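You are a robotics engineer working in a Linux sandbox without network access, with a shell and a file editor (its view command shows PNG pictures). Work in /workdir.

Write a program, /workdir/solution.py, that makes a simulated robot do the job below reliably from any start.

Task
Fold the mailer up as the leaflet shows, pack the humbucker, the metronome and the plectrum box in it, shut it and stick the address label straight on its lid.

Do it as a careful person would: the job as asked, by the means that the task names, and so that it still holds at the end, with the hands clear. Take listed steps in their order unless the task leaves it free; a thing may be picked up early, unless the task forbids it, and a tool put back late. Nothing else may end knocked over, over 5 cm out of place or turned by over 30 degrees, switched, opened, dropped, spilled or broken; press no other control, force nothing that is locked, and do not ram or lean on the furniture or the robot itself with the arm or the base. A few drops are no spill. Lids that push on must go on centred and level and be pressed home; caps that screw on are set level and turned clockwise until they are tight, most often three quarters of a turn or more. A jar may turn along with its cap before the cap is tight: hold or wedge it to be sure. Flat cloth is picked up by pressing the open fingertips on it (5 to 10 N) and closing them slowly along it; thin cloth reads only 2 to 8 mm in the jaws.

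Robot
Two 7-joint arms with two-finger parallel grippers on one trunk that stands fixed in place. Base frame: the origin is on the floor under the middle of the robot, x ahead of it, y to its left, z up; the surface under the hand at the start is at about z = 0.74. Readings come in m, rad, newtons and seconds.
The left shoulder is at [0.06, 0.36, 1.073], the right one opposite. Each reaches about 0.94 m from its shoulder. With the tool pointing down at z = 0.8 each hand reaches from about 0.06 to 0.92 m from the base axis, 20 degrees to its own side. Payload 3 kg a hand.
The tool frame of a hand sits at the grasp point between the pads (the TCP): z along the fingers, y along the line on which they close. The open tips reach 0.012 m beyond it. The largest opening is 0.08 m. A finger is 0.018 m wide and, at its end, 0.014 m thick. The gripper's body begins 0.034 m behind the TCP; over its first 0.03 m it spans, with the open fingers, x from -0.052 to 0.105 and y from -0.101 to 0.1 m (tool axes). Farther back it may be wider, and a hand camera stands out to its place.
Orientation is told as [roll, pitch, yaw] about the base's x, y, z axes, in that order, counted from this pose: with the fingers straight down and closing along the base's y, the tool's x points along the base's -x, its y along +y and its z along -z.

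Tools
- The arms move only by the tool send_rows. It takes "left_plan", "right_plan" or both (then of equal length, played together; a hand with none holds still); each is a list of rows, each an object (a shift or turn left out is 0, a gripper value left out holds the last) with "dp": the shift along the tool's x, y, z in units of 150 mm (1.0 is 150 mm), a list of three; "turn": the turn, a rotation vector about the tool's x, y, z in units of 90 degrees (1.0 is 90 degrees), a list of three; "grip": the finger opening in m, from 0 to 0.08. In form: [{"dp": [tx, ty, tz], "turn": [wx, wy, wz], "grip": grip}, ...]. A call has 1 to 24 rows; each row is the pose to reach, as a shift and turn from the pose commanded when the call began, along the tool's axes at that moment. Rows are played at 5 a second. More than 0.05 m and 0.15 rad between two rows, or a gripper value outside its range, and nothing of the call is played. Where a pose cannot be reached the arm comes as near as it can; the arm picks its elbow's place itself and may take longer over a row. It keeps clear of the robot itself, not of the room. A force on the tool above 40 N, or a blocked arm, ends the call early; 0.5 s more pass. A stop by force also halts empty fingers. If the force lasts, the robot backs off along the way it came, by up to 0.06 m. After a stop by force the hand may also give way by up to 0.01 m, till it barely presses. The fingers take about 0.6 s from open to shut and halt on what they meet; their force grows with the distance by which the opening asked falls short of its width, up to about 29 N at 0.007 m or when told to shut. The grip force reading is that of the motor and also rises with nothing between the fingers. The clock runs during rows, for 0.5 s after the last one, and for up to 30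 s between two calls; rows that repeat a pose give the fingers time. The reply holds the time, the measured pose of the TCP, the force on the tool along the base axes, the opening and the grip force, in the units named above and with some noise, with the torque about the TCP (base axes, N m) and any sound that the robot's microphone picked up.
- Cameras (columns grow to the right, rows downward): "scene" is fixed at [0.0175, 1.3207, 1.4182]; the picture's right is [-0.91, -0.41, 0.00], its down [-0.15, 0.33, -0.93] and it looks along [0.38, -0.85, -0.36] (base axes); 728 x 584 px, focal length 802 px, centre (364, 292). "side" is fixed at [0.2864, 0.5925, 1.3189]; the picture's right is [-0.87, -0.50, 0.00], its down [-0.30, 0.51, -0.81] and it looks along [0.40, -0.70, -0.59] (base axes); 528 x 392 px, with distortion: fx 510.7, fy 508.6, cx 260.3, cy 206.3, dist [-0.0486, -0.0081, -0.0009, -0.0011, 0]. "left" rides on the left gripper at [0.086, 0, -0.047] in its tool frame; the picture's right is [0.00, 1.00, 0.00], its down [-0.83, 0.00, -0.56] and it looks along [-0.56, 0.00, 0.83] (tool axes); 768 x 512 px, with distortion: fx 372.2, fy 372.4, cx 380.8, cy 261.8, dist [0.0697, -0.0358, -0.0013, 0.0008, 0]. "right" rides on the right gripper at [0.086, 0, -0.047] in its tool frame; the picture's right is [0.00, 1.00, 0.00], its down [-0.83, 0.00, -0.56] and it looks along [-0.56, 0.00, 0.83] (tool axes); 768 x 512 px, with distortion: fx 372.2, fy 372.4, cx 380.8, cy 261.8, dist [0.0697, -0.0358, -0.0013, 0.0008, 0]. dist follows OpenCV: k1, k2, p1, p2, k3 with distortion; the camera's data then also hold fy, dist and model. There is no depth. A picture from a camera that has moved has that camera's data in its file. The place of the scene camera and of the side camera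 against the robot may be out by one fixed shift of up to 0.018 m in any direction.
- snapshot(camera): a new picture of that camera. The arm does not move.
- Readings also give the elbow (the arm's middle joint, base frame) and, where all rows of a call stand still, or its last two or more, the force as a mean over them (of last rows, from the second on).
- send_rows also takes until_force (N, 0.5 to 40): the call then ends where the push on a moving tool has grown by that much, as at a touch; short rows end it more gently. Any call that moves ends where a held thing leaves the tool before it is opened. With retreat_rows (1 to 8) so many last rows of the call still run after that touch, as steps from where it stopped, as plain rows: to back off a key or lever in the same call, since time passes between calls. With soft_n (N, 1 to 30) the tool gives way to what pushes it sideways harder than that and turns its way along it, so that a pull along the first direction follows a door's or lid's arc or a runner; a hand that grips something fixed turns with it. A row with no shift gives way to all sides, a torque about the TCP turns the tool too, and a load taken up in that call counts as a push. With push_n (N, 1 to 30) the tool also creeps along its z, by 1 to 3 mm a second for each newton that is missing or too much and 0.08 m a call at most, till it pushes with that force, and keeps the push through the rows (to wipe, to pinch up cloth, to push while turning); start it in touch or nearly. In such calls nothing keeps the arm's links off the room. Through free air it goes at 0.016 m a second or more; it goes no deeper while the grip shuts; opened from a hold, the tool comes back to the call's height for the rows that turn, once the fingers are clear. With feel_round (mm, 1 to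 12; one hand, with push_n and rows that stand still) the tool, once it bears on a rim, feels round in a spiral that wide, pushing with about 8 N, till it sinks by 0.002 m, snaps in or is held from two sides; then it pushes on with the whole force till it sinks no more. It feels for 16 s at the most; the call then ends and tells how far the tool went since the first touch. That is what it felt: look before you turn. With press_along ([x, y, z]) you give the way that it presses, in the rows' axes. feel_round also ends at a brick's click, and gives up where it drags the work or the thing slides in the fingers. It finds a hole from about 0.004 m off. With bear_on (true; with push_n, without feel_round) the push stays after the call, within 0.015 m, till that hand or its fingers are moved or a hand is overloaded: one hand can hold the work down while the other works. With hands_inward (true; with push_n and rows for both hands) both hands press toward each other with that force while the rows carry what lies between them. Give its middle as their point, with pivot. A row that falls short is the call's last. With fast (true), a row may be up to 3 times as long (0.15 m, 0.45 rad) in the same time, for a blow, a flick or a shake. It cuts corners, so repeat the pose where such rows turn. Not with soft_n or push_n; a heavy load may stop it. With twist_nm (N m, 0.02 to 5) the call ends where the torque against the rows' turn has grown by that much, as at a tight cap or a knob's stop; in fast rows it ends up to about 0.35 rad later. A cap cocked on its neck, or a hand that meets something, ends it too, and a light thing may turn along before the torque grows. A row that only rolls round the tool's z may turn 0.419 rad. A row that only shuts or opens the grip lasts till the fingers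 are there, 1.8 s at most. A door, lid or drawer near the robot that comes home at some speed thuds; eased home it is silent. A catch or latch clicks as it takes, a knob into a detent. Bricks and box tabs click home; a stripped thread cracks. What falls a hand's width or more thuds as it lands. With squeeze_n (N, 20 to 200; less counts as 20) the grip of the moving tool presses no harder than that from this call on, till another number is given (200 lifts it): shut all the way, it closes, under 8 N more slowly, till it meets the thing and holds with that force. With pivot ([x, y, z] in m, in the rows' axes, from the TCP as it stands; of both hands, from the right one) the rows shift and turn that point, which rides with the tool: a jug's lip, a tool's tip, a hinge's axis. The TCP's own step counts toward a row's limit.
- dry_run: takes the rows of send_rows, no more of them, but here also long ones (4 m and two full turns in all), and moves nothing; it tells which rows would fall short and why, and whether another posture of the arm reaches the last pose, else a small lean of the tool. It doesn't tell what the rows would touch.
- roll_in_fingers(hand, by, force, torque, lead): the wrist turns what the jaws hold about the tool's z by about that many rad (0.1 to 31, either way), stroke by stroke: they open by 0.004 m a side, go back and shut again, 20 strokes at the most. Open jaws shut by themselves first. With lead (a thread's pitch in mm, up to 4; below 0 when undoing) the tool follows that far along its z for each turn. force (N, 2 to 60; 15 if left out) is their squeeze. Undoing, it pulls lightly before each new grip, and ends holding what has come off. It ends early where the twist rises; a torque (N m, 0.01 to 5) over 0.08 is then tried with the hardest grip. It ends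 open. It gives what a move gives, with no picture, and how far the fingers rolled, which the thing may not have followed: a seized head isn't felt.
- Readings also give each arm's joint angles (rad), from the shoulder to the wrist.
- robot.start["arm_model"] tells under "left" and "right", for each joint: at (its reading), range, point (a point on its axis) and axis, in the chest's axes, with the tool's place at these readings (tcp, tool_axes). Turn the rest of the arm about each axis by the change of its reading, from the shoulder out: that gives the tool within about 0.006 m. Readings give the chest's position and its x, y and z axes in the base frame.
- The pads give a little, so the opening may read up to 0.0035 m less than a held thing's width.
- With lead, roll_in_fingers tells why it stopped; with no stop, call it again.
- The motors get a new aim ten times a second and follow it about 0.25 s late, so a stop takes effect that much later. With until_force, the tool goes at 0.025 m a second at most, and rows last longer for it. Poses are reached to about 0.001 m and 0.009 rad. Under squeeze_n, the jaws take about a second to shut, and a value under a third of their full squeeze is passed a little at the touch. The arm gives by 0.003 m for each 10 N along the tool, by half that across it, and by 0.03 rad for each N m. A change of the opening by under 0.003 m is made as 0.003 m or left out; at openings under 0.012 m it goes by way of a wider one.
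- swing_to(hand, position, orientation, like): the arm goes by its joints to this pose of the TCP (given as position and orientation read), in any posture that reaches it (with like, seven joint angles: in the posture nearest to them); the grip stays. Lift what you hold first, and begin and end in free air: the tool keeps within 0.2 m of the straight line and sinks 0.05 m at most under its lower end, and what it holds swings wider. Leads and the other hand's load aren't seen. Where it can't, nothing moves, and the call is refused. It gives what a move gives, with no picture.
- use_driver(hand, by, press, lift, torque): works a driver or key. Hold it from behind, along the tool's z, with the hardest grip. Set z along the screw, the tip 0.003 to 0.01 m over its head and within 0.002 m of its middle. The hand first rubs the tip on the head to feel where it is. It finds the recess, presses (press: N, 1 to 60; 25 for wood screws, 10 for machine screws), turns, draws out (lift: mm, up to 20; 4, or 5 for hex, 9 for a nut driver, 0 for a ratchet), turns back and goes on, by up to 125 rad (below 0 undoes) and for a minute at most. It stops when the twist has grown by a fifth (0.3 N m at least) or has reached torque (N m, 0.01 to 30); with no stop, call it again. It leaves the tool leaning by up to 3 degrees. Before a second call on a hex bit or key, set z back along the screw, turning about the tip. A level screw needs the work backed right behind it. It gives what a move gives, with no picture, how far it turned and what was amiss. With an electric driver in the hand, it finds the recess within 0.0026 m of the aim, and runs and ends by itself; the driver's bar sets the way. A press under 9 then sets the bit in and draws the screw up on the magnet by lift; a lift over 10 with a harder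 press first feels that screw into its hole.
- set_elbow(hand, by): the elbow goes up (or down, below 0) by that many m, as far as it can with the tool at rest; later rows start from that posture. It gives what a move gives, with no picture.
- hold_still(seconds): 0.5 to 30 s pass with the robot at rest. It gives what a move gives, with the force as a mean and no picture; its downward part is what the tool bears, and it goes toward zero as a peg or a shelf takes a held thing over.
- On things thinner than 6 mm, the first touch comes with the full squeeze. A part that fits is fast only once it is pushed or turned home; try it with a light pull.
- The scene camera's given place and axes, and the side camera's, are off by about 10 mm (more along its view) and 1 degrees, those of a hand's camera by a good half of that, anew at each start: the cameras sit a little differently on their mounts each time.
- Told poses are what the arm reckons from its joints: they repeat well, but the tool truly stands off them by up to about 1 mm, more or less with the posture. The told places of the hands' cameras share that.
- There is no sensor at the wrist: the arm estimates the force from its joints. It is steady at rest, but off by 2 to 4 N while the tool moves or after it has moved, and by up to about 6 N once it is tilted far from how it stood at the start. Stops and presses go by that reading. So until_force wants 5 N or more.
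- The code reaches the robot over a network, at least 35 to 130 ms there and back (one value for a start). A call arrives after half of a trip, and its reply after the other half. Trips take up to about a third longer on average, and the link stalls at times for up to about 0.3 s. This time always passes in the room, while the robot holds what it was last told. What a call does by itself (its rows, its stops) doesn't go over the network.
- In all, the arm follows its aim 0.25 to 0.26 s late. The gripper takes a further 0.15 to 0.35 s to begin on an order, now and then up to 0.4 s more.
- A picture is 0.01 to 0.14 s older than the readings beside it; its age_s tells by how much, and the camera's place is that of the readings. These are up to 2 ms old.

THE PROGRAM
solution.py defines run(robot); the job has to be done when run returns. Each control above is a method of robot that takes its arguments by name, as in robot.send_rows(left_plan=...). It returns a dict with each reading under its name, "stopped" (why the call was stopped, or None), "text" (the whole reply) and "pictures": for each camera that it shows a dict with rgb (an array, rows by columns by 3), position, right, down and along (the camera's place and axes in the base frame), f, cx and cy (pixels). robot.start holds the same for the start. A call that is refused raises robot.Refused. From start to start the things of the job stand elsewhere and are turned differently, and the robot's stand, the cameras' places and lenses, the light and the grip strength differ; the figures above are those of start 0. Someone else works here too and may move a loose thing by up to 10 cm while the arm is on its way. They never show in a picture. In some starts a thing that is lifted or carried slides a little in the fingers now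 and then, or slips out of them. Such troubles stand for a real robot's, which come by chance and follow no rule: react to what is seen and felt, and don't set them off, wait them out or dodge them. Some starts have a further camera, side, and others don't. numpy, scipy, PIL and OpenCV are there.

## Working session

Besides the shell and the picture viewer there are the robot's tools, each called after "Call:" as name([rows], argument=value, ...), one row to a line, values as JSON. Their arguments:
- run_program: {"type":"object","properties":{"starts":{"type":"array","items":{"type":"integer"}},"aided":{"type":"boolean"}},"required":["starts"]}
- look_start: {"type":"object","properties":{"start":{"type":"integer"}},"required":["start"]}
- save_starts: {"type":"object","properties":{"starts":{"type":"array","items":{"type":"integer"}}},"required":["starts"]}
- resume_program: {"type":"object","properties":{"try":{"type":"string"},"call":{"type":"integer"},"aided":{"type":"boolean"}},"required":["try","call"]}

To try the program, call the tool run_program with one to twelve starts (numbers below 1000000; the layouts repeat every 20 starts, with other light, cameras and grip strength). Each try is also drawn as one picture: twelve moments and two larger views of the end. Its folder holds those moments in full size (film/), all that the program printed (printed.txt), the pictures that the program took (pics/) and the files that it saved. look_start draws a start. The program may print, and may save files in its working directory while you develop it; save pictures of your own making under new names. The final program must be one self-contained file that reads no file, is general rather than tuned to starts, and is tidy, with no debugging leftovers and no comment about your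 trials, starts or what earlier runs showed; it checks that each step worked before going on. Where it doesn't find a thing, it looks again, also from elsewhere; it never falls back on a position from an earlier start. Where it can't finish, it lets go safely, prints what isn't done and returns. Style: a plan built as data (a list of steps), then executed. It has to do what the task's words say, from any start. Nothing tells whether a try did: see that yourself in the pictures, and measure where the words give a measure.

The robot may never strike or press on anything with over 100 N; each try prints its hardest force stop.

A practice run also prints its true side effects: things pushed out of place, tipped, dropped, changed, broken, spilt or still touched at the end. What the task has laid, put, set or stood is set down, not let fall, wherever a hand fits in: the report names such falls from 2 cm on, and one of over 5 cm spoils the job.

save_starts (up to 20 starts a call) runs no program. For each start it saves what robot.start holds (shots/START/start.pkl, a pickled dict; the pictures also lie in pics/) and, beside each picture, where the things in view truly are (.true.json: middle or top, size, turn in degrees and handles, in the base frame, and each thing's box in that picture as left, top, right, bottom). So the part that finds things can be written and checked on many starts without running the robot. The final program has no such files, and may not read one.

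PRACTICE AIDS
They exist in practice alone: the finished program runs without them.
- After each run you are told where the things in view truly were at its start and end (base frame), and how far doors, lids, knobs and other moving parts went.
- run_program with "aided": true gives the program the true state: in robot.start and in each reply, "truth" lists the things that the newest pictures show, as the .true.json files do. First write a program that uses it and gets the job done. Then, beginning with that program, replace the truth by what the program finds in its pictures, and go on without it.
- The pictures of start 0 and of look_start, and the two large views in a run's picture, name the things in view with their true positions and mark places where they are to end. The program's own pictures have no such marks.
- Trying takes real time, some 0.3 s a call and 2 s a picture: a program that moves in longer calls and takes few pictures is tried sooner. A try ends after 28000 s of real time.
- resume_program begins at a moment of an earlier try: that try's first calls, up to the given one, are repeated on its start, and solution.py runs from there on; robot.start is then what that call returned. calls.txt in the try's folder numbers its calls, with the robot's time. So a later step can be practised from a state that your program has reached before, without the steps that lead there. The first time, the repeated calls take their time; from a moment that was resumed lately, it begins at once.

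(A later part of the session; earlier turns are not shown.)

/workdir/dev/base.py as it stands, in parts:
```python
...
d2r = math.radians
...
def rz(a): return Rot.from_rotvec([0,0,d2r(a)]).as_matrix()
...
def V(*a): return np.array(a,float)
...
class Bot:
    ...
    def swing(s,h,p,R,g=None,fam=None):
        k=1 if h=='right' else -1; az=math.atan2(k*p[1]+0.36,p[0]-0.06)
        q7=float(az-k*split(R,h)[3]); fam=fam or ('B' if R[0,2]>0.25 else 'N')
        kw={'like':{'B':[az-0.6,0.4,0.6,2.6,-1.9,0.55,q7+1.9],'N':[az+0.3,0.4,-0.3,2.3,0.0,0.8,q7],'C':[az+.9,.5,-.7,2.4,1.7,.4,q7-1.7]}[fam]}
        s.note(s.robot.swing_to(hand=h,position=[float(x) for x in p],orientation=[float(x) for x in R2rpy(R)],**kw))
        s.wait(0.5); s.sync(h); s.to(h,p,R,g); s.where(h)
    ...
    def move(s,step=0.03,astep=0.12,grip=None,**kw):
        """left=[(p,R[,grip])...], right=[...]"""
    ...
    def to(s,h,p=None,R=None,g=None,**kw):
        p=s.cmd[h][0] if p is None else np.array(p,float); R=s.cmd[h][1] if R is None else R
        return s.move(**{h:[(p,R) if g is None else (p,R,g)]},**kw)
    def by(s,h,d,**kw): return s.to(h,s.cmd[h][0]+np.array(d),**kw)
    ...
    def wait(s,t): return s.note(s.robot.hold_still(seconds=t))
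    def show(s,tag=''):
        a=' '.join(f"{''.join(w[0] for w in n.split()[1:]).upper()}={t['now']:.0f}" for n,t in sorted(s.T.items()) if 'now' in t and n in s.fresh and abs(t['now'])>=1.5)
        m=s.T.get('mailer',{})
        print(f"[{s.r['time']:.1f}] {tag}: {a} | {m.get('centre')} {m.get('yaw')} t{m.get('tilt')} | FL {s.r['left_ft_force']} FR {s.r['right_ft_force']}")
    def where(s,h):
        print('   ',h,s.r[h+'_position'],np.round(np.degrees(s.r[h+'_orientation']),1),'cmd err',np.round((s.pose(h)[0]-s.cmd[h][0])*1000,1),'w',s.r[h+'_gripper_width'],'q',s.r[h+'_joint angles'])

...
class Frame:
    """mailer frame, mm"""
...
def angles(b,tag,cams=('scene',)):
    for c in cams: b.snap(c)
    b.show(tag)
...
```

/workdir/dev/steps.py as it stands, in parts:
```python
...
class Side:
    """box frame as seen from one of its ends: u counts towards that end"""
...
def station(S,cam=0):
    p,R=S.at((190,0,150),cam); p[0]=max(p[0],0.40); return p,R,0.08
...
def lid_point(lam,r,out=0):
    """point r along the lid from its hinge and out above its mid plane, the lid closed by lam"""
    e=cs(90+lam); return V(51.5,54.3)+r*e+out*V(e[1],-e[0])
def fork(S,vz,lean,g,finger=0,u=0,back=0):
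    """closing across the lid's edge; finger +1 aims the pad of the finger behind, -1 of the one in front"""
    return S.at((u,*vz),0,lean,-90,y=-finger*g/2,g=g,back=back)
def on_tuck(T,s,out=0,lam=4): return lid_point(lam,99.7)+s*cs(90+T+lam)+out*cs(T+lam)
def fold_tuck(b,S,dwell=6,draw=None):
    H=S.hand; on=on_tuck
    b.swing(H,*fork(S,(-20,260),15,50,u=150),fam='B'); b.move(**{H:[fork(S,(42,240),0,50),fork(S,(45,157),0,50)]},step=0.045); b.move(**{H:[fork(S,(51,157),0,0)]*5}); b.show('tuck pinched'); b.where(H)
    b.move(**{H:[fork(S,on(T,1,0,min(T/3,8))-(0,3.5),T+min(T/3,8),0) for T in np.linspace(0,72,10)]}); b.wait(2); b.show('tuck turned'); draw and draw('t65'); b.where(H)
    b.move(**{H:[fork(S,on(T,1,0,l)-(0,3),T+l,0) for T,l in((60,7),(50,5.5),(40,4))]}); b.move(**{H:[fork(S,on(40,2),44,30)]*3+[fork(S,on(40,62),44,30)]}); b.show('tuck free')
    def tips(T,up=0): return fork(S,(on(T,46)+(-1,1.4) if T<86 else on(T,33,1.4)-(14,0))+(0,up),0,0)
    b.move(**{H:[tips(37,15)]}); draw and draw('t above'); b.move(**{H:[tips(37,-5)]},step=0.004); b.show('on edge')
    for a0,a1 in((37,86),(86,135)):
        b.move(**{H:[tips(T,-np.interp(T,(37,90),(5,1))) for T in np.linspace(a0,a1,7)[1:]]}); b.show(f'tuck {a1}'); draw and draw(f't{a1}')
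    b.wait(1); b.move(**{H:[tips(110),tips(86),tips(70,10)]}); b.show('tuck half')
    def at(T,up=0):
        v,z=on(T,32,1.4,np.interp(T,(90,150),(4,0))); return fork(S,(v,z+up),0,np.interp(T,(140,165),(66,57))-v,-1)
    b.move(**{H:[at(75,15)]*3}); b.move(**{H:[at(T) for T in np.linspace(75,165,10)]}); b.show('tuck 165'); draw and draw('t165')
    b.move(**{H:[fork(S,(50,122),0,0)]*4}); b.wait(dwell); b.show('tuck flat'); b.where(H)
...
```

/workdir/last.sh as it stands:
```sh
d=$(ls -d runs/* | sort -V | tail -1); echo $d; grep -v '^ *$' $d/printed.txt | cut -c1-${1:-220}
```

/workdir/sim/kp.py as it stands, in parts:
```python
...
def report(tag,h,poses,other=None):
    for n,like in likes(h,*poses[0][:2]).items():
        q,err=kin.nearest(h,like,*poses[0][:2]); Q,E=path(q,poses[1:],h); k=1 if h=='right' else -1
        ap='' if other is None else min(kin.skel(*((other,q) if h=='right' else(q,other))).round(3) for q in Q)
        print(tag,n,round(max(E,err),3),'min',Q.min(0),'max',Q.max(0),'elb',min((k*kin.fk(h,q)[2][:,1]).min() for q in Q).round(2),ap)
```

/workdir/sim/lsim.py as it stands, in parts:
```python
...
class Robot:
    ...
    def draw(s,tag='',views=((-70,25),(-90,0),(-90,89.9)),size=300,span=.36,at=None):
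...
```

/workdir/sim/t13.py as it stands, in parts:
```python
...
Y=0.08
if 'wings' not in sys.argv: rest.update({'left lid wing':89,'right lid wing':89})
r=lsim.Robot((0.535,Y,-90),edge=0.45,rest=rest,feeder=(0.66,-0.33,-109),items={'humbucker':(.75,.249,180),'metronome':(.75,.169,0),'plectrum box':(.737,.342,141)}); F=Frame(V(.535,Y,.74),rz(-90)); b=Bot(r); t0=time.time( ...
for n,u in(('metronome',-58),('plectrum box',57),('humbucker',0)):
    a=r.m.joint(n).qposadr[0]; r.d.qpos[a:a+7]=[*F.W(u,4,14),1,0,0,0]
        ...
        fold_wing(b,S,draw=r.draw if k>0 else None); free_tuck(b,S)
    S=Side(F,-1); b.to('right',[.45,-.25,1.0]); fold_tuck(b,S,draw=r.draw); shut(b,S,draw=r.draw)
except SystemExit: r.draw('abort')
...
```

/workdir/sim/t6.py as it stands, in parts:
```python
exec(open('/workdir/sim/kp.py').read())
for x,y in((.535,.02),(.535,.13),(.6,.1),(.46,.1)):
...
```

```bash
cd /workdir; ./last.sh 260; tail -2 runs/046_start1/calls.txt
```

```text
runs/046_start1
    right [0.5354, -0.1112, 0.9016] [-0.2  0.2 90. ] cmd err [-0.6 -0.2 -0.4] w 0.08 q [0.735, 0.227, -0.25, 2.269, 0.084, 0.653, -1.147]
    left [0.5789, 0.1135, 0.9844] [ -0.2 -28.  -89.9] cmd err [-0.1  0.  -0. ] w 0.0498 q [1.162, 0.202, -0.838, 2.169, 0.855, 0.857, -1.808]
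[495.1] tuck pinched: BW=90 LBE=89 LLW=97 LWT=90 RIW=92 RLW=7 ROW=90 RWT=87 | [0.536, 0.079, 0.741] -90.0 t0 | FL [0.0, -0.6, 0.8] FR [-1.0, -0.3, 1.1]
    left [0.588, 0.0807, 0.9229] [  0.2 -27.7 -90.1] cmd err [0.5 0.1 0.3] w 0.0027 q [1.093, 0.389, -0.716, 2.107, 1.049, 0.815, -1.913]
[498.1] pressed: BW=90 LBE=89 LLW=97 LWT=90 RIW=92 RLW=7 ROW=90 RWT=87 TF=2 | [0.536, 0.079, 0.742] -90.0 t0 | FL [-0.7, 0.1, 24.1] FR [-1.0, -0.1, 0.9]
    right [0.5914, -0.1009, 0.9156] [ 52.7 -39.7   1.5] cmd err [-0.3 -0.2 -0. ] w 0.0 q [0.855, 0.332, -0.548, 2.29, 2.0, 0.901, -1.707]
[506.7] wing 30: BW=90 LBE=89 LLW=97 LWT=90 RIW=92 RLW=29 ROW=90 RWT=87 TF=2 | [0.536, 0.079, 0.741] -90.0 t0 | FL [-2.1, 0.8, 23.5] FR [1.7, -0.9, -2.0]
[508.1] wing 60: BW=90 FW=90 LLW=97 LWT=90 L=-2 RIW=92 RLW=59 ROW=90 RWT=87 TF=2 | [0.536, 0.079, 0.741] -90.0 t0 | FL [-1.4, 0.6, 23.3] FR [0.3, -2.9, -2.1]
[509.4] wing 100: BW=90 FW=90 LLW=97 LWT=90 L=-2 RIW=92 RLW=100 ROW=90 RWT=87 TF=2 | [0.536, 0.079, 0.742] -90.0 t0 | FL [-1.2, 0.2, 23.7] FR [-0.3, -4.5, -1.3]
[510.7] wing 150: BW=90 FW=90 LLW=97 LWT=90 L=-2 RIW=92 RLW=144 ROW=90 RWT=87 TF=2 | [0.536, 0.079, 0.742] -90.0 t0 | FL [0.3, 0.3, 23.0] FR [-2.2, -3.3, -1.4]
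[517.3] wing top: BW=90 FW=90 LLW=97 LWT=90 L=-2 RIW=92 RLW=144 ROW=90 RWT=87 TF=2 | [0.536, 0.079, 0.742] -90.0 t0 | FL [0.4, 0.6, 23.0] FR [-2.5, -2.5, -3.2]
    right [0.5584, 0.0056, 0.8568] [ 52.6 -39.7   1.5] cmd err [ 0.2 -0.4 -0.1] w 0.0 q [0.956, 0.499, -0.415, 2.192, 2.302, 0.827, -1.817]
[520.0] wing: BW=90 LBE=89 LLW=97 LWT=90 L=-2 RIW=92 RLW=84 ROW=90 RWT=87 TF=2 | [0.536, 0.079, 0.741] -90.0 t0 | FL [-0.5, 1.8, 22.9] FR [-1.4, -1.8, 0.0]
    right [0.5359, -0.1114, 0.9023] [ 0.3 -0.1 90.3] cmd err [-0.1 -0.4  0.3] w 0.08 q [0.894, 0.243, -0.41, 2.258, 0.161, 0.67, -1.21]
    left [0.5355, 0.2688, 0.9019] [  0.2   0.  -90.1] cmd err [-0.5 -0.2 -0.1] w 0.0798 q [0.737, 0.11, -0.538, 2.45, 0.099, 0.595, -1.454]
[531.9] wing done: LBE=89 LIW=89 LLW=97 LOW=90 LWT=90 RBE=89 RIW=92 RLW=84 ROW=90 RWT=87 | [0.534, 0.085, 0.741] -90.0 t0 | FL [0.2, -0.7, 1.0] FR [-0.8, -0.5, 0.5]
[534.0] wings: BW=90 FW=90 LBE=89 LIW=89 LLW=97 LOW=90 LWT=90 | [0.534, 0.085, 0.741] -90.0 t0 | FL [0.8, -0.1, 1.5] FR [-0.8, -1.0, 0.3]
    left [0.513, 0.229, 1.0113] [ 15.   0. -90.] cmd err [ 0.1  0.  -0.3] w 0.0498 q [-1.412, 1.1, 1.866, 2.477, -1.297, 1.257, -0.426]
[544.5] tuck pinched: BW=90 FW=90 LBE=89 LIW=89 LLW=97 LOW=90 LWT=90 RLW=84 | [0.534, 0.028, 0.741] -90.0 t0 | FL [0.3, -0.2, -1.0] FR [-0.2, -1.1, 0.1]
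    left [0.5868, 0.0788, 0.9087] [ -0.1  -0.1 -89.7] cmd err [-0.2 -0.2 -0.3] w 0.0027 q [-0.674, 1.112, 1.405, 1.944, -1.182, 1.267, -0.394]
[551.4] tuck turned: BW=90 FW=90 LBE=89 LIW=89 LLW=97 LOW=90 LWT=90 L=5 RLW=84 TF=76 | [0.534, 0.028, 0.741] -90.0 t0 | FL [-3.3, 2.5, 10.5] FR [0.1, -1.1, 0.2]
    left [0.561, 0.0786, 0.8955] [ 80.3   0.1 -90.3] cmd err [ 0.2 -0.4  3.7] w 0.0027 q [-0.499, 0.796, 1.11, 2.482, -2.688, 1.504, 0.845]
[554.7] tuck free: BW=90 FW=90 LBE=89 LIW=89 LLW=97 LOW=90 LWT=90 L=2 RLW=84 TF=40 | [0.534, 0.028, 0.741] -90.0 t0 | FL [-1.3, 0.6, 0.5] FR [-0.1, -0.2, 0.7]
[558.2] on edge: BW=90 FW=90 LBE=89 LIW=89 LLW=97 LOW=90 LWT=90 RLW=84 TF=47 | [0.534, 0.028, 0.741] -90.0 t0 | FL [-1.0, 0.8, 3.8] FR [-0.8, -0.7, 0.8]
[559.9] tuck 86: BW=90 FW=90 LBE=89 LIW=89 LLW=97 LOW=90 LWT=90 L=2 RLW=84 TF=89 | [0.534, 0.028, 0.741] -90.0 t0 | FL [-1.8, -0.5, 5.4] FR [-0.8, -0.8, 0.5]
[561.7] tuck 135: BW=90 FW=90 LBE=89 LIW=89 LLW=97 LOW=90 LWT=90 RLW=84 TF=131 | [0.534, 0.028, 0.741] -90.0 t0 | FL [0.1, 1.4, 5.6] FR [-1.0, -1.2, 0.3]
[564.3] tuck half: BW=90 FW=90 LBE=89 LIW=89 LLW=97 LOW=90 LWT=90 RLW=84 TF=71 | [0.534, 0.028, 0.741] -90.0 t0 | FL [-0.1, 0.3, 0.1] FR [-1.1, -0.8, 1.3]
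[568.2] tuck 165: BW=89 FW=90 LBE=89 LIW=89 LLW=97 LOW=90 LWT=90 RLW=84 TF=157 | [0.537, 0.029, 0.742] -91.0 t0 | FL [-1.7, 2.1, 6.1] FR [-0.7, -0.7, 0.7]
[576.1] tuck flat: BW=89 FW=90 LBE=89 LIW=89 LLW=97 LOW=90 LWT=90 RLW=84 TF=172 | [0.537, 0.029, 0.741] -91.0 t0 | FL [-0.3, 1.7, 4.9] FR [-0.7, -0.7, 0.9]
    left [0.5867, 0.0791, 0.876] [  0.    0.  -90.2] cmd err [0.7 0.1 2. ] w 0.0069 q [-0.639, 1.089, 1.314, 1.953, -1.185, 1.178, -0.401]
[576.1] tuck: BW=89 FW=90 LBE=89 LIW=89 LLW=97 LOW=90 LWT=90 RLW=84 TF=172 | [0.537, 0.029, 0.741] -91.0 t0 | FL [-0.3, 1.7, 4.9] FR [-0.7, -0.7, 0.9]
[579.3] lid 45: BW=91 FW=90 LBE=89 LIW=89 LLW=97 LOW=90 LWT=90 L=42 RLW=87 TF=172 | [0.537, 0.029, 0.741] -91.0 t0 | FL [0.5, 1.1, 3.4] FR [-0.7, -1.4, 0.3]
    left [0.5312, 0.0789, 0.8495] [ 44.8  -0.1 -89.8] cmd err [-0.2 -0.1  1. ] w 0.0078 q [-0.639, 0.829, 1.206, 2.395, -2.176, 1.012, 0.524]
[582.0] tuck out: BW=92 FW=90 LBE=89 LIW=89 LLW=97 LOW=90 LWT=90 L=38 RLW=86 TF=139 | [0.52, 0.029, 0.741] -88.0 t0 | FL [1.3, 1.2, 4.2] FR [-0.9, -1.5, 0.3]
[583.6] lid 60: BW=92 FW=90 LBE=89 LIW=89 LLW=97 LOW=90 LWT=90 L=47 RLW=88 TF=140 | [0.52, 0.029, 0.741] -88.0 t0 | FL [2.4, -0.3, 6.5] FR [-0.8, -1.5, 0.2]
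[584.5] lid 66: BW=92 FW=90 LBE=89 LIW=89 LLW=97 LOW=90 LWT=90 L=54 RLW=88 TF=141 | [0.52, 0.029, 0.741] -88.0 t0 | FL [1.7, 1.1, 6.1] FR [-0.7, -1.6, 0.4]
[585.5] lid 72: BW=92 FW=90 LBE=89 LIW=89 LLW=97 LOW=90 LWT=90 L=60 RLW=88 TF=150 | [0.517, 0.029, 0.741] -88.0 t0 | FL [3.7, 1.3, 7.9] FR [-0.9, -2.0, -0.1]
    left [0.4979, 0.0782, 0.8278] [ 25.4  -0.3 -89.9] cmd err [ 0.4 -0.8  2.5] w 0.0252 q [-0.682, 0.904, 1.223, 2.374, -1.827, 0.915, 0.248]
[586.6] lid 74: BW=92 FW=90 LBE=89 LIW=89 LLW=97 LOW=90 LWT=90 L=61 RLW=88 TF=106 | [0.516, 0.029, 0.741] -88.0 t0 | FL [0.4, 0.5, 4.2] FR [-0.5, -1.6, -0.2]
[587.5] lid 82: BW=92 FW=90 LBE=89 LIW=89 LLW=97 LOW=90 LWT=90 L=74 RLW=88 TF=103 | [0.516, 0.029, 0.741] -88.0 t0 | FL [0.7, 0.4, 3.5] FR [-0.5, -2.0, -0.2]
[588.5] lid 88: BW=91 FW=90 LBE=89 LIW=89 LLW=97 LOW=90 LWT=90 L=83 RLW=89 TF=103 | [0.516, 0.029, 0.741] -88.0 t0 | FL [-0.5, 3.0, 4.0] FR [-0.7, -1.6, 0.2]
[589.2] lid 91: BW=91 FW=90 LBE=89 LIW=89 LLW=96 LOW=90 LWT=90 L=87 RLW=89 TF=102 | [0.516, 0.029, 0.741] -88.0 t0 | FL [-1.6, 3.2, 6.3] FR [-0.9, -1.8, 0.1]
[592.7] held shut: BW=91 FW=90 LBE=89 LIW=89 LLW=96 LOW=90 LWT=90 L=87 RLW=89 TF=101 | [0.516, 0.029, 0.741] -88.0 t0 | FL [-1.1, 2.9, 5.9] FR [-0.8, -1.7, 0.1]
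[598.0] let go: BW=91 FW=90 LBE=89 LIW=89 LLW=96 LOW=90 LWT=90 L=51 RLW=88 TF=103 | [0.515, 0.03, 0.741] -87.0 t0 | FL [-0.6, 2.2, 0.9] FR [-0.9, -1.7, 0.3]
[598.0] shut: BW=91 FW=90 LBE=89 LIW=89 LLW=96 LOW=90 LWT=90 L=51 RLW=88 TF=103 | [0.515, 0.03, 0.741] -87.0 t0 | FL [-0.6, 2.2, 0.9] FR [-0.9, -1.7, 0.3]
372 598.0 s hold_still
373 598.0 s snapshot
```

```bash
cd /workdir; cat > dev/e31.py <<'EOF'
def run_(robot):
    b=Bot(robot); F=Frame(V(.515,0.03,.74),rz(-87)); b.lenient=1; S=Side(F,-1); H='left'
    b.move(left=[fork(S,(40,150),0,0)]*2)
    b.move(left=[fork(S,lid_point(l,80,1.4),np.interp(l,(50,74,88),(20,20,0)),0,1) for l in(48,55,62,70,78,85,88)],step=0.01); angles(b,'88')
    for z in(57,55,53,51):
        b.move(left=[fork(S,(-30,z),0,0)]*2,step=0.002); angles(b,f'z {z}')
    b.wait(10); b.show('held')
    for z in(54,57,60,70,100):
        b.move(left=[fork(S,(-30,z),0,0)]*2,step=0.004); angles(b,f'z {z}')
EOF
cat dev/base.py dev/steps.py dev/e31.py > solution.py
```

```text
(no output)
```

Call:
resume_program(try="046_start1", call=373, aided=true)

```text
start 1: the program ran to its end; ended at 604 s after 3 calls; force stops 1, the hardest at 45 N; side effects: po mailer lid is still touched; picture: runs/047_start1/film.png
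truly, at the start (base frame, m): mailer middle [0.521, -0.018, 0.741], turned -91.0 degrees; humbucker middle [0.586, 0.333, 0.75], turned 125.0 degrees; mailer inside top [0.525, -0.018, 0.743], turned -91.0 degrees; metronome middle [0.635, 0.217, 0.749], turned 26.0 degrees; plectrum box middle [0.737, 0.342, 0.749], turned 141.0 degrees; address label middle [0.647, -0.33, 0.816], turned -109.0 degrees; power lead middle [0.575, 0.472, 0.742]; power plug middle [0.687, 0.451, 0.745], turned 90.0 degrees; power plug middle [0.687, 0.493, 0.745], turned 90.0 degrees; patch lead middle [0.573, 0.558, 0.743]; patch plug middle [0.694, 0.537, 0.746], turned 90.0 degrees; mailer right back ear middle [0.594, -0.137, 0.741], turned to 0.0 degrees (shut 90.0, open 0.0); mailer right wall top middle [0.517, -0.172, 0.741], turned to 0.0 degrees (shut 90.0, open 0.0); mailer right inner wall middle [0.516, -0.201, 0.741], turned to 0.0 degrees (shut 90.0, open 0.0); mailer right lid wing middle [0.673, -0.128, 0.741], turned to 0.0 degrees (shut 90.0, open 0.0); patch plug middle [0.694, 0.579, 0.746], turned 90.0 degrees
truly, at the end (base frame, m): mailer middle [0.5, 0.036, 0.741], turned -87.0 degrees; humbucker middle [0.504, 0.039, 0.753], turned -173.0 degrees; mailer inside top [0.504, 0.036, 0.743], turned -87.0 degrees; metronome middle [0.505, 0.097, 0.752], turned 8.0 degrees; plectrum box middle [0.502, -0.022, 0.752], turned -178.0 degrees; address label middle [0.647, -0.33, 0.816], turned -109.0 degrees; mailer lid middle [0.506, 0.036, 0.817], turned to 62.9 degrees (shut 90.0, open 0.0); mailer tuck flap middle [0.454, 0.033, 0.817], turned to 97.4 degrees (shut 90.0, open 0.0); mailer front wall middle [0.448, 0.033, 0.768], turned to 87.9 degrees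 (shut 90.0, open 0.0); mailer right lid wing middle [0.501, -0.052, 0.8], turned to 87.9 degrees (shut 90.0, open 0.0); mailer back wall middle [0.551, 0.038, 0.768], turned to 90.5 degrees (shut 90.0, open 0.0); mailer right wall top middle [0.505, -0.06, 0.795], turned to 87.1 degrees (shut 90.0, open 0.0); mailer left lid wing middle [0.493, 0.12, 0.8], turned to 96.8 degrees (shut 90.0, open 0.0); mailer right inner wall middle [0.504, -0.056, 0.769], turned to 92.1 degrees (shut 90.0, open 0.0); mailer left wall top middle [0.495, 0.131, 0.795], turned to 89.7 degrees (shut 90.0, open 0.0); mailer right front ear middle [0.475, -0.061, 0.767], turned to 89.4 degrees (shut 90.0, open 0.0)
truly, parts that move: mailer right back ear turns from 90 (shut) to 0 (open) degrees: 0 at the start, 0 to 0 on the way, 0 at the end; mailer right wall top turns from 90 (shut) to 0 (open) degrees: 0 at the start, 0 to 87.1 on the way, 87.1 at the end; mailer right inner wall turns from 90 (shut) to 0 (open) degrees: 0 at the start, 0 to 92.1 on the way, 92.1 at the end; mailer right lid wing turns from 90 (shut) to 0 (open) degrees: 0 at the start, 0 to 144 on the way, 87.9 at the end; mailer tuck flap turns from 90 (shut) to 0 (open) degrees: -1 at the start, -1 to 172 on the way, 97.4 at the end; mailer lid turns from 90 (shut) to 0 (open) degrees: 1.3 at the start, -2.8 to 78.2 on the way, 62.9 at the end; mailer left lid wing turns from 90 (shut) to 0 (open) degrees: 96.8 at the start, 96.6 to 97.4 on the way, 96.8 at the end; mailer left wall top turns from 90 (shut) to 0 (open) degrees: 90.1 at the start, 89.7 to 90.1 on the way, 89.7 at the end
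```

```bash
cd /workdir; ./last.sh 260; tail -2 runs/047_start1/calls.txt
```

```text
runs/047_start1
   >> ['stopped in row 14 (left hand): the force on the tool passed its limit at 45 N (the readings are from after the stop); the commanded pose is now the measured one']
    left [0.491, 0.0272, 0.8467] [ 17.8  -0.4 -87.1] cmd err [ 4.4 -1.3 36.2] w 0.0004 q [-0.545, 0.89, 1.236, 2.26, -1.543, 0.939, 0.169]
    right [0.4513, -0.2509, 1.0003] [ 0.4  0.  90.4] cmd err [ 0.1  0.  -0.3] w 0.08 q [0.744, -0.368, -0.475, 2.615, -0.213, 0.874, -1.143]
[603.8] abort: BW=90 FW=88 LLW=97 LWT=90 L=63 RFE=89 RIW=92 RLW=88 RWT=87 TF=97 | [0.5, 0.036, 0.741] -87.0 t0 | FL [-0.4, -1.5, 6.9] FR [-0.6, -1.3, 0.1]
375 603.8 s send_rows
376 603.8 s snapshot
```

```bash
cd /workdir; cat > dev/e31.py <<'EOF'
def run_(robot):
    b=Bot(robot); b.lenient=1
    for i in range(4):
        b.by('left',[0,0,-0.0015]); angles(b,f'down {i}')
    b.wait(10); b.show('held')
    for z in(3,3,3,5,20):
        b.by('left',[0,0,z/1000]); angles(b,f'up {z}')
EOF
cat dev/base.py dev/steps.py dev/e31.py > solution.py; tail -6 runs/046_start1/calls.txt
```

```text
368 588.5 s send_rows
369 589.2 s send_rows
370 592.7 s hold_still
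371 594.5 s send_rows
372 598.0 s hold_still
373 598.0 s snapshot
```

Call:
resume_program(try="046_start1", call=370, aided=true)

```text
start 1: the program ran to its end; ended at 611 s after 19 calls; force stops 0; side effects: po mailer lid is still touched; picture: runs/048_start1/film.png
truly, at the start (base frame, m): mailer middle [0.521, -0.018, 0.741], turned -91.0 degrees; humbucker middle [0.586, 0.333, 0.75], turned 125.0 degrees; mailer inside top [0.525, -0.018, 0.743], turned -91.0 degrees; metronome middle [0.635, 0.217, 0.749], turned 26.0 degrees; plectrum box middle [0.737, 0.342, 0.749], turned 141.0 degrees; address label middle [0.647, -0.33, 0.816], turned -109.0 degrees; power lead middle [0.575, 0.472, 0.742]; power plug middle [0.687, 0.451, 0.745], turned 90.0 degrees; power plug middle [0.687, 0.493, 0.745], turned 90.0 degrees; patch lead middle [0.573, 0.558, 0.743]; patch plug middle [0.694, 0.537, 0.746], turned 90.0 degrees; mailer right back ear middle [0.594, -0.137, 0.741], turned to 0.0 degrees (shut 90.0, open 0.0); mailer right wall top middle [0.517, -0.172, 0.741], turned to 0.0 degrees (shut 90.0, open 0.0); mailer right inner wall middle [0.516, -0.201, 0.741], turned to 0.0 degrees (shut 90.0, open 0.0); mailer right lid wing middle [0.673, -0.128, 0.741], turned to 0.0 degrees (shut 90.0, open 0.0); patch plug middle [0.694, 0.579, 0.746], turned 90.0 degrees
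truly, at the end (base frame, m): mailer middle [0.511, 0.037, 0.741], turned -88.0 degrees; humbucker middle [0.514, 0.041, 0.753], turned -174.0 degrees; mailer inside top [0.515, 0.037, 0.743], turned -88.0 degrees; metronome middle [0.518, 0.091, 0.752], turned 7.0 degrees; plectrum box middle [0.511, -0.02, 0.752], turned -179.0 degrees; address label middle [0.647, -0.33, 0.816], turned -109.0 degrees; mailer tuck flap middle [0.471, 0.036, 0.829], turned to 103.3 degrees (shut 90.0, open 0.0); mailer lid middle [0.52, 0.037, 0.823], turned to 54.2 degrees (shut 90.0, open 0.0); mailer left lid wing middle [0.506, 0.122, 0.808], turned to 96.8 degrees (shut 90.0, open 0.0); mailer left wall top middle [0.508, 0.132, 0.795], turned to 89.8 degrees (shut 90.0, open 0.0); mailer front wall middle [0.46, 0.035, 0.768], turned to 90.0 degrees (shut 90.0, open 0.0); mailer left inner wall middle [0.508, 0.128, 0.769], turned to 89.4 degrees (shut 90.0, open 0.0); mailer left outer wall middle [0.508, 0.135, 0.768], turned to 89.5 degrees (shut 90.0, open 0.0); mailer back wall middle [0.562, 0.038, 0.768], turned to 91.3 degrees (shut 90.0, open 0.0); mailer right lid wing middle [0.512, -0.051, 0.808], turned to 87.7 degrees (shut 90.0, open 0.0); mailer right wall top middle [0.514, -0.058, 0.795], turned to 87.1 degrees (shut 90.0, open 0.0)
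truly, parts that move: mailer right back ear turns from 90 (shut) to 0 (open) degrees: 0 at the start, 0 to 0 on the way, 0 at the end; mailer right wall top turns from 90 (shut) to 0 (open) degrees: 0 at the start, 0 to 87.1 on the way, 87.1 at the end; mailer right inner wall turns from 90 (shut) to 0 (open) degrees: 0 at the start, 0 to 92.1 on the way, 92.1 at the end; mailer right lid wing turns from 90 (shut) to 0 (open) degrees: 0 at the start, 0 to 144 on the way, 87.7 at the end; mailer tuck flap turns from 90 (shut) to 0 (open) degrees: -1 at the start, -1 to 172 on the way, 103.3 at the end; mailer lid turns from 90 (shut) to 0 (open) degrees: 1.3 at the start, -2.8 to 80.1 on the way, 54.2 at the end; mailer left lid wing turns from 90 (shut) to 0 (open) degrees: 96.8 at the start, 96.6 to 107.3 on the way, 96.8 at the end; mailer left wall top turns from 90 (shut) to 0 (open) degrees: 90.1 at the start, 89.8 to 90.1 on the way, 89.8 at the end
```

```bash
cd /workdir; ./last.sh 260; tail -2 runs/048_start1/calls.txt
```

```text
runs/048_start1
[594.4] down 0: BW=91 FW=90 LBE=89 LFE=89 LIW=89 LLW=98 LOW=90 LWT=90 L=78 TF=103 | [0.513, 0.037, 0.741] -89.0 t0 | FL [-1.9, 4.8, 20.8] FR [-0.7, -0.2, 0.5]
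[595.2] down 1: BW=91 FW=90 LBE=89 LFE=89 LIW=89 LLW=98 LOW=90 LWT=90 L=78 TF=103 | [0.513, 0.037, 0.741] -89.0 t0 | FL [-2.1, 5.6, 23.3] FR [-0.8, -0.1, 0.1]
[596.0] down 2: BW=91 FW=90 LBE=89 LFE=89 LIW=89 LLW=98 LOW=90 LWT=90 L=78 TF=103 | [0.513, 0.037, 0.741] -89.0 t0 | FL [-2.7, 6.3, 26.1] FR [-0.7, 0.0, 0.2]
[596.8] down 3: BW=91 FW=90 LBE=89 LFE=89 LIW=89 LLW=99 LOW=90 LWT=90 L=79 TF=103 | [0.513, 0.037, 0.741] -89.0 t0 | FL [-3.3, 7.5, 31.0] FR [-0.7, 0.0, 0.2]
[607.4] held: BW=91 FW=90 LBE=89 LFE=89 LIW=89 LLW=106 LOW=90 LWT=90 L=80 TF=103 | [0.513, 0.037, 0.741] -89.0 t0 | FL [-2.5, 5.5, 28.0] FR [-0.6, -0.1, 0.2]
[608.1] up 3: BW=91 FW=90 LBE=89 LFE=89 LIW=89 LLW=107 LOW=90 LWT=90 L=80 TF=103 | [0.513, 0.037, 0.741] -89.0 t0 | FL [-1.8, 5.0, 21.7] FR [-0.6, 0.1, 0.0]
[608.9] up 3: BW=91 FW=90 LBE=89 LFE=89 LIW=89 LLW=107 LOW=90 LWT=90 L=80 TF=103 | [0.513, 0.037, 0.741] -89.0 t0 | FL [-0.6, 3.1, 14.6] FR [-0.6, -0.1, 0.3]
[609.7] up 3: BW=91 FW=90 LBE=89 LFE=89 LIW=89 LLW=107 LOW=90 LWT=90 L=80 TF=103 | [0.513, 0.037, 0.741] -89.0 t0 | FL [-0.2, 1.0, 8.3] FR [-0.7, -0.3, 0.5]
[610.5] up 5: BW=91 FW=90 LBE=89 LFE=89 LIW=89 LLW=97 LOW=90 LWT=90 L=76 TF=103 | [0.513, 0.037, 0.741] -89.0 t0 | FL [0.0, -0.2, 1.7] FR [-0.7, -0.1, 0.0]
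[611.3] up 20: BW=91 FW=90 LBE=89 LFE=89 LIW=89 LLW=97 LOW=90 LWT=90 L=54 TF=103 | [0.511, 0.037, 0.741] -88.0 t0 | FL [-0.6, -0.3, 0.1] FR [-1.2, 0.3, 0.4]
388 611.3 s send_rows
389 611.3 s snapshot
```

```bash
cd /workdir; cat sim/kin.py sim/kp.py
```

```text
import pickle, numpy as np
from scipy.spatial.transform import Rotation as Rot
_st=pickle.load(open('/workdir/shots/1/start.pkl','rb')); CHEST=np.array([0,0,1.073])
M={h:{k:np.array(v,float) for k,v in _st['arm_model'][h].items()} for h in('left','right')}
def rod(w):
    a=np.linalg.norm(w)
    if a<1e-12: return np.eye(3)
    k=w/a; K=np.array([[0,-k[2],k[1]],[k[2],0,-k[0]],[-k[1],k[0],0]]); return np.eye(3)+np.sin(a)*K+(1-np.cos(a))*K@K
def fk(h,q):
    m=M[h]; R=np.eye(3); t=CHEST.copy(); P=[];A=[]
    for i in range(7):
        p=R@m['point'][i]+t; a=R@m['axis'][i]; a=a/np.linalg.norm(a); P.append(p);A.append(a)
        Q=rod(a*(q[i]-m['at'][i])); R=Q@R; t=Q@(t-p)+p
    return R@m['tcp']+t,R@m['tool_axes'].T,np.array(P),np.array(A)
def jac(h,q):
    p,R,P,A=fk(h,q); return p,R,np.vstack([np.cross(A,p-P).T,A.T])
def ik(h,q,p,R,n=12):
    q=np.array(q,float); lo,hi=M[h]['range'].T
    for _ in range(n):
        p0,R0,J=jac(h,q); e=np.r_[p-p0,Rot.from_matrix(R@R0.T).as_rotvec()]
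        if np.abs(e).max()<1e-4: break
        dq=J.T@np.linalg.solve(J@J.T+1e-4*np.eye(6),e); s=((q+dq<lo)|(q+dq>hi))
        if s.any(): J[:,s]=0; dq=J.T@np.linalg.solve(J@J.T+1e-4*np.eye(6),e)
        q=np.clip(q+dq*min(1,.3/np.abs(dq).max()),lo,hi)
    return q,np.abs(e).max()
def balls(h,q):
    p,R,P,A=fk(h,q); z=R[:,2]; f=p-.1034*z; u=(P[3]-P[4]); u=A[4]*np.sign(A[4]@u); w=-A[5]; o=P[6]-P[5]; o-=z*(o@z)
    B=[('w',f-z*t,.046) for t in(.02,.06,.1,.145)]+[('l6',P[5]+w*t,.048) for t in(-.01,.0)]+[('l6',P[5]+o*.5,.048)]
    B+=[('bulge',P[5]-w*t,.05) for t in(.05,.08)]+[('bulge',P[5]-w*a+u*t,r) for a,t,r in((.09,.05,.04),(.085,.1,.037),(.06,.15,.04),(.02,.2,.055),(0,.25,.06),(0,.31,.06))]+[('elbow',P[3],.08)]
    B+=[('hand',p+R@np.array([0,y,-.066]),.036) for y in(-.068,-.034,0,.034,.068)]+[('cam',p+R@np.array([.094,0,-.058]),.02)]
    return [b[0] for b in B],np.array([b[1] for b in B]),np.array([b[2] for b in B])
def apart(ql,qr,names=False):
    n,a,ra=balls('left',ql); _,b,rb=balls('right',qr); D=np.linalg.norm(a[:,None]-b[None],axis=2)-ra[:,None]-rb[None]; D[-6:,-6:]=1
    i,j=np.unravel_index(D.argmin(),D.shape); return (round(float(D.min()),3),n[i],n[j]) if names else D.min()
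def nearest(h,like,p,R):
    like=np.array(like,float); q,e=ik(h,like,p,R,60)
    for _ in range(40):
        J=jac(h,q)[2]; N=np.eye(7)-np.linalg.pinv(J)@J; d=N@(like-q)
        if np.abs(d).max()<1e-3: break
        q,e=ik(h,q+.4*d,p,R)
    return q,e

def skel(ql,qr):
    out=[]
    for h,q in(('left',ql),('right',qr)):
        p,R,P,A=fk(h,q); z=R[:,2]; K=[P[3],P[4],p-.2104*z,p-.1034*z]
        out.append(np.vstack([np.linspace(a,b,6) for a,b in zip(K,K[1:])]))
    return np.linalg.norm(out[0][:,None]-out[1][None],axis=2).min()
import sys,time; sys.path.insert(0,'/workdir/sim'); import kin
exec(open('/workdir/dev/base.py').read()); exec(open('/workdir/dev/steps.py').read())
np.set_printoptions(precision=2)
def path(q,poses,h='right'):
    out=[]; cur=kin.fk(h,q)[:2]; E=0
    for P in poses:
        a,c=split(cur[1],h),split(P[1],h); n=int(max(np.linalg.norm(P[0]-cur[0])/.01,np.abs(c-a).max()/.05))+1
        for t in np.linspace(0,1,n+1)[1:]:
            q,e=kin.ik(h,q,cur[0]+(P[0]-cur[0])*t,join(a+(c-a)*t)); out.append(q); E=max(E,e)
        cur=P[:2]
    return np.array(out),E
def likes(h,p,R):
    k=1 if h=='right' else -1; az=math.atan2(k*p[1]+0.36,p[0]-0.06); q7=az-k*split(R,h)[3]
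    return {'N':[az+.3,.4,-.3,2.3,0,.8,q7],'A':[az+1.1,.6,-.8,2.6,.4,-.25,q7+.3],'B':[az-.6,.4,.6,2.6,-1.9,.55,q7+1.9],'C':[az+.9,.5,-.7,2.4,1.7,.4,q7-1.7]}
def report(tag,h,poses,other=None):
    for n,like in likes(h,*poses[0][:2]).items():
        q,err=kin.nearest(h,like,*poses[0][:2]); Q,E=path(q,poses[1:],h); k=1 if h=='right' else -1
        ap='' if other is None else min(kin.skel(*((other,q) if h=='right' else(q,other))).round(3) for q in Q)
        print(tag,n,round(max(E,err),3),'min',Q.min(0),'max',Q.max(0),'elb',min((k*kin.fk(h,q)[2][:,1]).min() for q in Q).round(2),ap)
```

```bash
cd /workdir; cat > sim/k1.py <<'EOF'
exec(open('/workdir/sim/kp.py').read())
for x in(.52,.56):
  F=Frame(V(x,.08,.74),rz(-90))
  for k in(-1,1):
    S=Side(F,k)
    for top in(45,60):
        P=[fork(S,(42,240),0,50)]+[fork(S,on_tuck(T,1,0,min(T/3,8))-(0,3.5),T+min(T/3,8),0) for T in np.linspace(0,top,10)]
        report(f'{x} {k} {top}',S.hand,P)
print(kin.M['left']['range'].T)
EOF
python sim/k1.py | grep -v ' [AC] '
```

```text
0.52 -1 45 N 0.0 min [ 0.77  0.19 -1.28  2.07 -0.6  -0.43 -1.16] max [ 1.85  0.98 -0.28  2.53  0.14  0.89 -0.13] elb -0.36 
0.52 -1 45 B 0.0 min [-0.75  0.59  1.2   2.01 -2.18  0.77 -0.47] max [-0.61  0.93  1.47  2.4  -0.93  1.22  0.65] elb -0.52 
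0.52 -1 60 N 0.0 min [ 0.77  0.19 -1.29  2.07 -0.61 -0.54 -1.16] max [ 1.98  1.38 -0.28  2.56  0.14  0.89 -0.  ] elb -0.36 
0.52 -1 60 B 0.0 min [-0.75  0.59  1.13  2.01 -2.43  0.77 -0.47] max [-0.5   0.93  1.47  2.47 -0.93  1.22  0.87] elb -0.52 
0.52 1 45 N 0.0 min [ 0.92  0.46 -1.14  1.68 -0.42 -0.03 -0.96] max [ 1.86  0.95 -0.24  2.16  0.17  1.02 -0.01] elb -0.36 
0.52 1 45 B 0.0 min [-0.2   0.65  0.87  1.63 -1.92  0.87 -0.37] max [ 0.04  0.98  1.23  2.04 -0.87  1.27  0.61] elb -0.41 
0.52 1 60 N 0.0 min [ 0.92  0.46 -1.29  1.68 -0.42 -0.12 -0.96] max [ 2.03  1.35 -0.24  2.19  0.17  1.02  0.19] elb -0.36 
0.52 1 60 B 0.0 min [-0.2   0.65  0.79  1.63 -2.15  0.87 -0.37] max [ 0.16  0.98  1.23  2.09 -0.87  1.27  0.82] elb -0.41 
0.56 -1 45 N 0.0 min [ 0.72  0.29 -1.14  1.94 -0.34 -0.41 -1.2 ] max [ 1.68  0.9  -0.26  2.43  0.16  0.93 -0.43] elb -0.36 
0.56 -1 45 B 0.0 min [-0.65  0.6   1.08  1.87 -2.19  0.72 -0.55] max [-0.52  0.93  1.37  2.29 -0.89  1.22  0.62] elb -0.5 
0.56 -1 60 N 0.0 min [ 0.72  0.29 -1.16  1.94 -0.34 -0.56 -1.2 ] max [ 1.8   1.27 -0.26  2.45  0.17  0.93 -0.32] elb -0.36 
0.56 -1 60 B 0.0 min [-0.65  0.6   1.03  1.87 -2.45  0.72 -0.55] max [-0.43  0.93  1.37  2.36 -0.89  1.22  0.85] elb -0.5 
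0.56 1 45 N 0.0 min [ 0.85  0.56 -1.09  1.52 -0.33 -0.03 -0.99] max [ 1.73  0.97 -0.22  2.07  0.17  1.08 -0.13] elb -0.36 
0.56 1 45 B 0.0 min [-0.13  0.7   0.81  1.47 -1.93  0.86 -0.45] max [ 0.06  1.03  1.17  1.94 -0.87  1.32  0.55] elb -0.39 
0.56 1 60 N 0.0 min [ 0.85  0.56 -1.26  1.52 -0.33 -0.14 -0.99] max [ 1.91  1.36 -0.22  2.1   0.17  1.08  0.06] elb -0.36 
0.56 1 60 B 0.0 min [-0.13  0.69  0.74  1.47 -2.18  0.86 -0.45] max [ 0.16  1.03  1.17  2.   -0.87  1.32  0.78] elb -0.39 
[[-2.86 -1.73 -2.86  0.1  -2.86 -0.58 -3.65]
 [ 2.86  1.73  2.86  3.04  2.86  3.12  2.08]]
```

```bash
cd /workdir; python - <<'EOF'
s=open('dev/steps.py').read()
i=s.index('def fold_tuck(')
s=s[:i]+'''def fold_tuck(b,S,top=102,draw=None):
    H=S.hand; on=on_tuck
    b.move(**{H:[fork(S,(0,260),0,50,u=190),fork(S,(42,240),0,50),fork(S,(45,157),0,50)]},step=0.045); b.move(**{H:[fork(S,(51,157),0,0)]*5}); b.show('tuck pinched'); b.where(H)
    b.move(**{H:[fork(S,on(T,1,0,min(T/5,5))-(0,2.5),T+min(T/5,5),0) for T in np.linspace(0,52,8)]}); b.wait(2); b.show('tuck turned'); draw and draw('t65'); b.where(H)
    b.move(**{H:[fork(S,on(T,1,0,l)-(0,2),T+l,0) for T,l in((40,4),(28,2))]}); b.move(**{H:[fork(S,on(28,2,0,2),30,30)]*3+[fork(S,on(28,62,0,2),30,30)]}); b.show('tuck free'); b.where(H)
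    def tips(T,up=0): return fork(S,on(T,46,0,1)+(-1,1.4+up+14*max(0,math.tan(d2r(T-90)))),0,0)
    b.move(**{H:[tips(27,15)]}); draw and draw('t above'); b.move(**{H:[tips(27,-4)]},step=0.004); b.show('on edge')
    for a0,a1 in((27,50),(50,top)):
        b.move(**{H:[tips(T,-np.interp(T,(27,90),(5,1))) for T in np.linspace(a0,a1,7)[1:]]}); b.show(f'tuck {a1}'); draw and draw(f't{a1}')
    b.move(**{H:[tips(80),tips(60),tips(50,10),fork(S,(22,200),0,80)]}); b.show('tuck half')
def ridge(S,lam,T,s,r):
    """one fingertip s along the tuck flap, the other r along the lid"""
    A=on_tuck(T,s,1.4,lam); B=lid_point(lam,r,1.4); d=B-A
    return fork(S,A,math.degrees(math.atan2(d[1],d[0])),np.hypot(*d),-1)
def shut(b,S,draw=None,over=112):
    H=S.hand
    b.move(**{H:[fork(S,(66,200),0,80,1),fork(S,(66,146),0,80,1)]})
    b.move(**{H:[fork(S,lid_point(a,90,1.4),0,80,1) for a in np.linspace(0,50,7)]}); b.show('lid 50'); draw and draw('l50'); b.where(H)
    b.move(**{H:[fork(S,lid_point(50,90,1.4),0,44,1)]*3})
    for lam,T,s,r in((52,58,30,82),(54,80,30,76),(56,100,30,68),(58,over,30,62),(62,over,30,60),(66,over,29,58),(70,over-2,26,58)):
        b.move(**{H:[ridge(S,lam,T,s,r)]},step=0.006); b.show(f'lid {lam} {T}'); draw and draw(f'l{lam}')
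    b.where(H)
    for lam,r in((74,62),(82,74),(88,80),(91,80)):
        b.move(**{H:[fork(S,lid_point(lam,r,1.4),np.interp(lam,(74,88),(10,0)),50,1)]},step=0.005); b.show(f'lid {lam}')
    draw and draw('shut'); b.wait(5); b.show('held shut'); b.move(**{H:[fork(S,(-28,70),0,50,1),fork(S,(-28,130),0,50,1)]},step=0.01); b.wait(3); b.show('let go')
'''
open('dev/steps.py','w').write(s)
t=open('sim/t13.py').read()
t=t.replace("S=Side(F,-1); b.to('right',[.45,-.25,1.0]); fold_tuck","S=Side(F,1); b.to('left',[.45,.3,1.0]); b.swing('right',*station(S)); fold_tuck").replace("'left lid wing':89,'right lid wing':89","'left lid wing':86,'right lid wing':82").replace("-58),('plectrum box',57)","-54),('plectrum box',54)").replace("'lid':6","'lid':0")
open('sim/t13.py','w').write(t)
EOF
python sim/t13.py 2>&1 | cut -c1-200
```

```text
   !! t=7.7 {('right:body', 'tuck flap'): np.float64(8.5)}
tuck pinched BW 90 L 0 T 0 W 86 82 [0.  0.  1.4] -90.0 0 [0. 0. 0.] [0.  0.1 0.3] 
tuck turned BW 91 L 7 T 48 W 86 82 [0.1 5.2 1.4] -89.9 0 [0. 0. 0.] [-1.5 -0.1  7.9] 
tuck free BW 89 L 1 T 24 W 86 82 [0.1 5.6 1.4] -89.9 0 [0. 0. 0.] [0. 0. 0.] 
on edge BW 86 L 2 T 35 W 86 82 [0.1 5.6 1.5] -89.9 0 [0. 0. 0.] [-0.4 -0.   4.2] 
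tuck 50 BW 86 L 4 T 52 W 86 82 [0.1 5.6 1.5] -89.9 0 [0. 0. 0.] [-1.2 -0.   6.6] 
tuck 102 BW 86 L 4 T 99 W 86 82 [0.1 5.6 1.5] -89.9 0 [0. 0. 0.] [-1.6  0.   4.8] 
tuck half BW 90 L 1 T 49 W 86 82 [0.1 5.6 1.4] -89.9 0 [0. 0. 0.] [0. 0. 0.] 
lid 50 BW 91 L 47 T 49 W 88 88 [ 0.2 -4.1  1.4] -90.0 0 [0. 0. 0.] [0.4 0.  3.2] 
lid 52 58 BW 91 L 49 T 65 W 88 88 [ 0.2 -4.1  1.4] -90.0 0 [0. 0. 0.] [-2.7  0.   4.9] 
lid 54 80 BW 91 L 54 T 75 W 88 88 [0.1 0.7 1.4] -90.0 0 [0. 0. 0.] [-2.6 -0.   3.2] 
lid 56 100 BW 91 L 60 T 72 W 88 88 [ 0.1 12.8  1.5] -89.9 0 [0. 0. 0.] [-2.5  0.   3.1] 
lid 58 112 BW 91 L 65 T 64 W 88 88 [ 0.  21.4  1.5] -89.9 0 [0. 0. 0.] [-2.4  0.   3.3] 
lid 62 112 BW 91 L 68 T 64 W 88 88 [ 0.  21.4  1.4] -89.9 0 [0. 0. 0.] [-1.3 -0.   2.5] 
lid 66 112 BW 91 L 71 T 62 W 88 88 [ 0.  21.9  1.4] -89.9 0 [0. 0. 0.] [-2. -0.  3.] 
lid 70 110 BW 91 L 74 T 58 W 88 88 [ 0.  21.9  1.4] -89.9 0 [0. 0. 0.] [-0.7 -0.   2.8] 
lid 74 BW 91 L 76 T 49 W 88 88 [ 0.1 17.9  1.4] -90.1 0 [0. 0. 0.] [2.2 0.1 2.5] 
lid 82 BW 91 L 81 T 49 W 88 88 [0.3 8.8 1.5] -90.5 0 [0. 0. 0.] [2.3 0.  2.6] 
lid 88 BW 91 L 86 T 45 W 88 88 [0.4 5.2 1.5] -90.6 0 [0. 0. 0.] [2.8 0.  3.8] 
lid 91 BW 91 L 87 T 40 W 88 88 [0.4 5.1 1.5] -90.6 0 [0. 0. 0.] [ 0.6  0.  11.6] 
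held shut BW 91 L 87 T 40 W 88 88 [0.4 5.1 1.5] -90.6 0 [0. 0. 0.] [ 1.1  0.  11.6] 
let go BW 91 L 53 T 49 W 88 88 [0.4 4.9 1.4] -90.6 0 [0. 0. 0.] [0. 0. 0.] 
13.47409963607788
```

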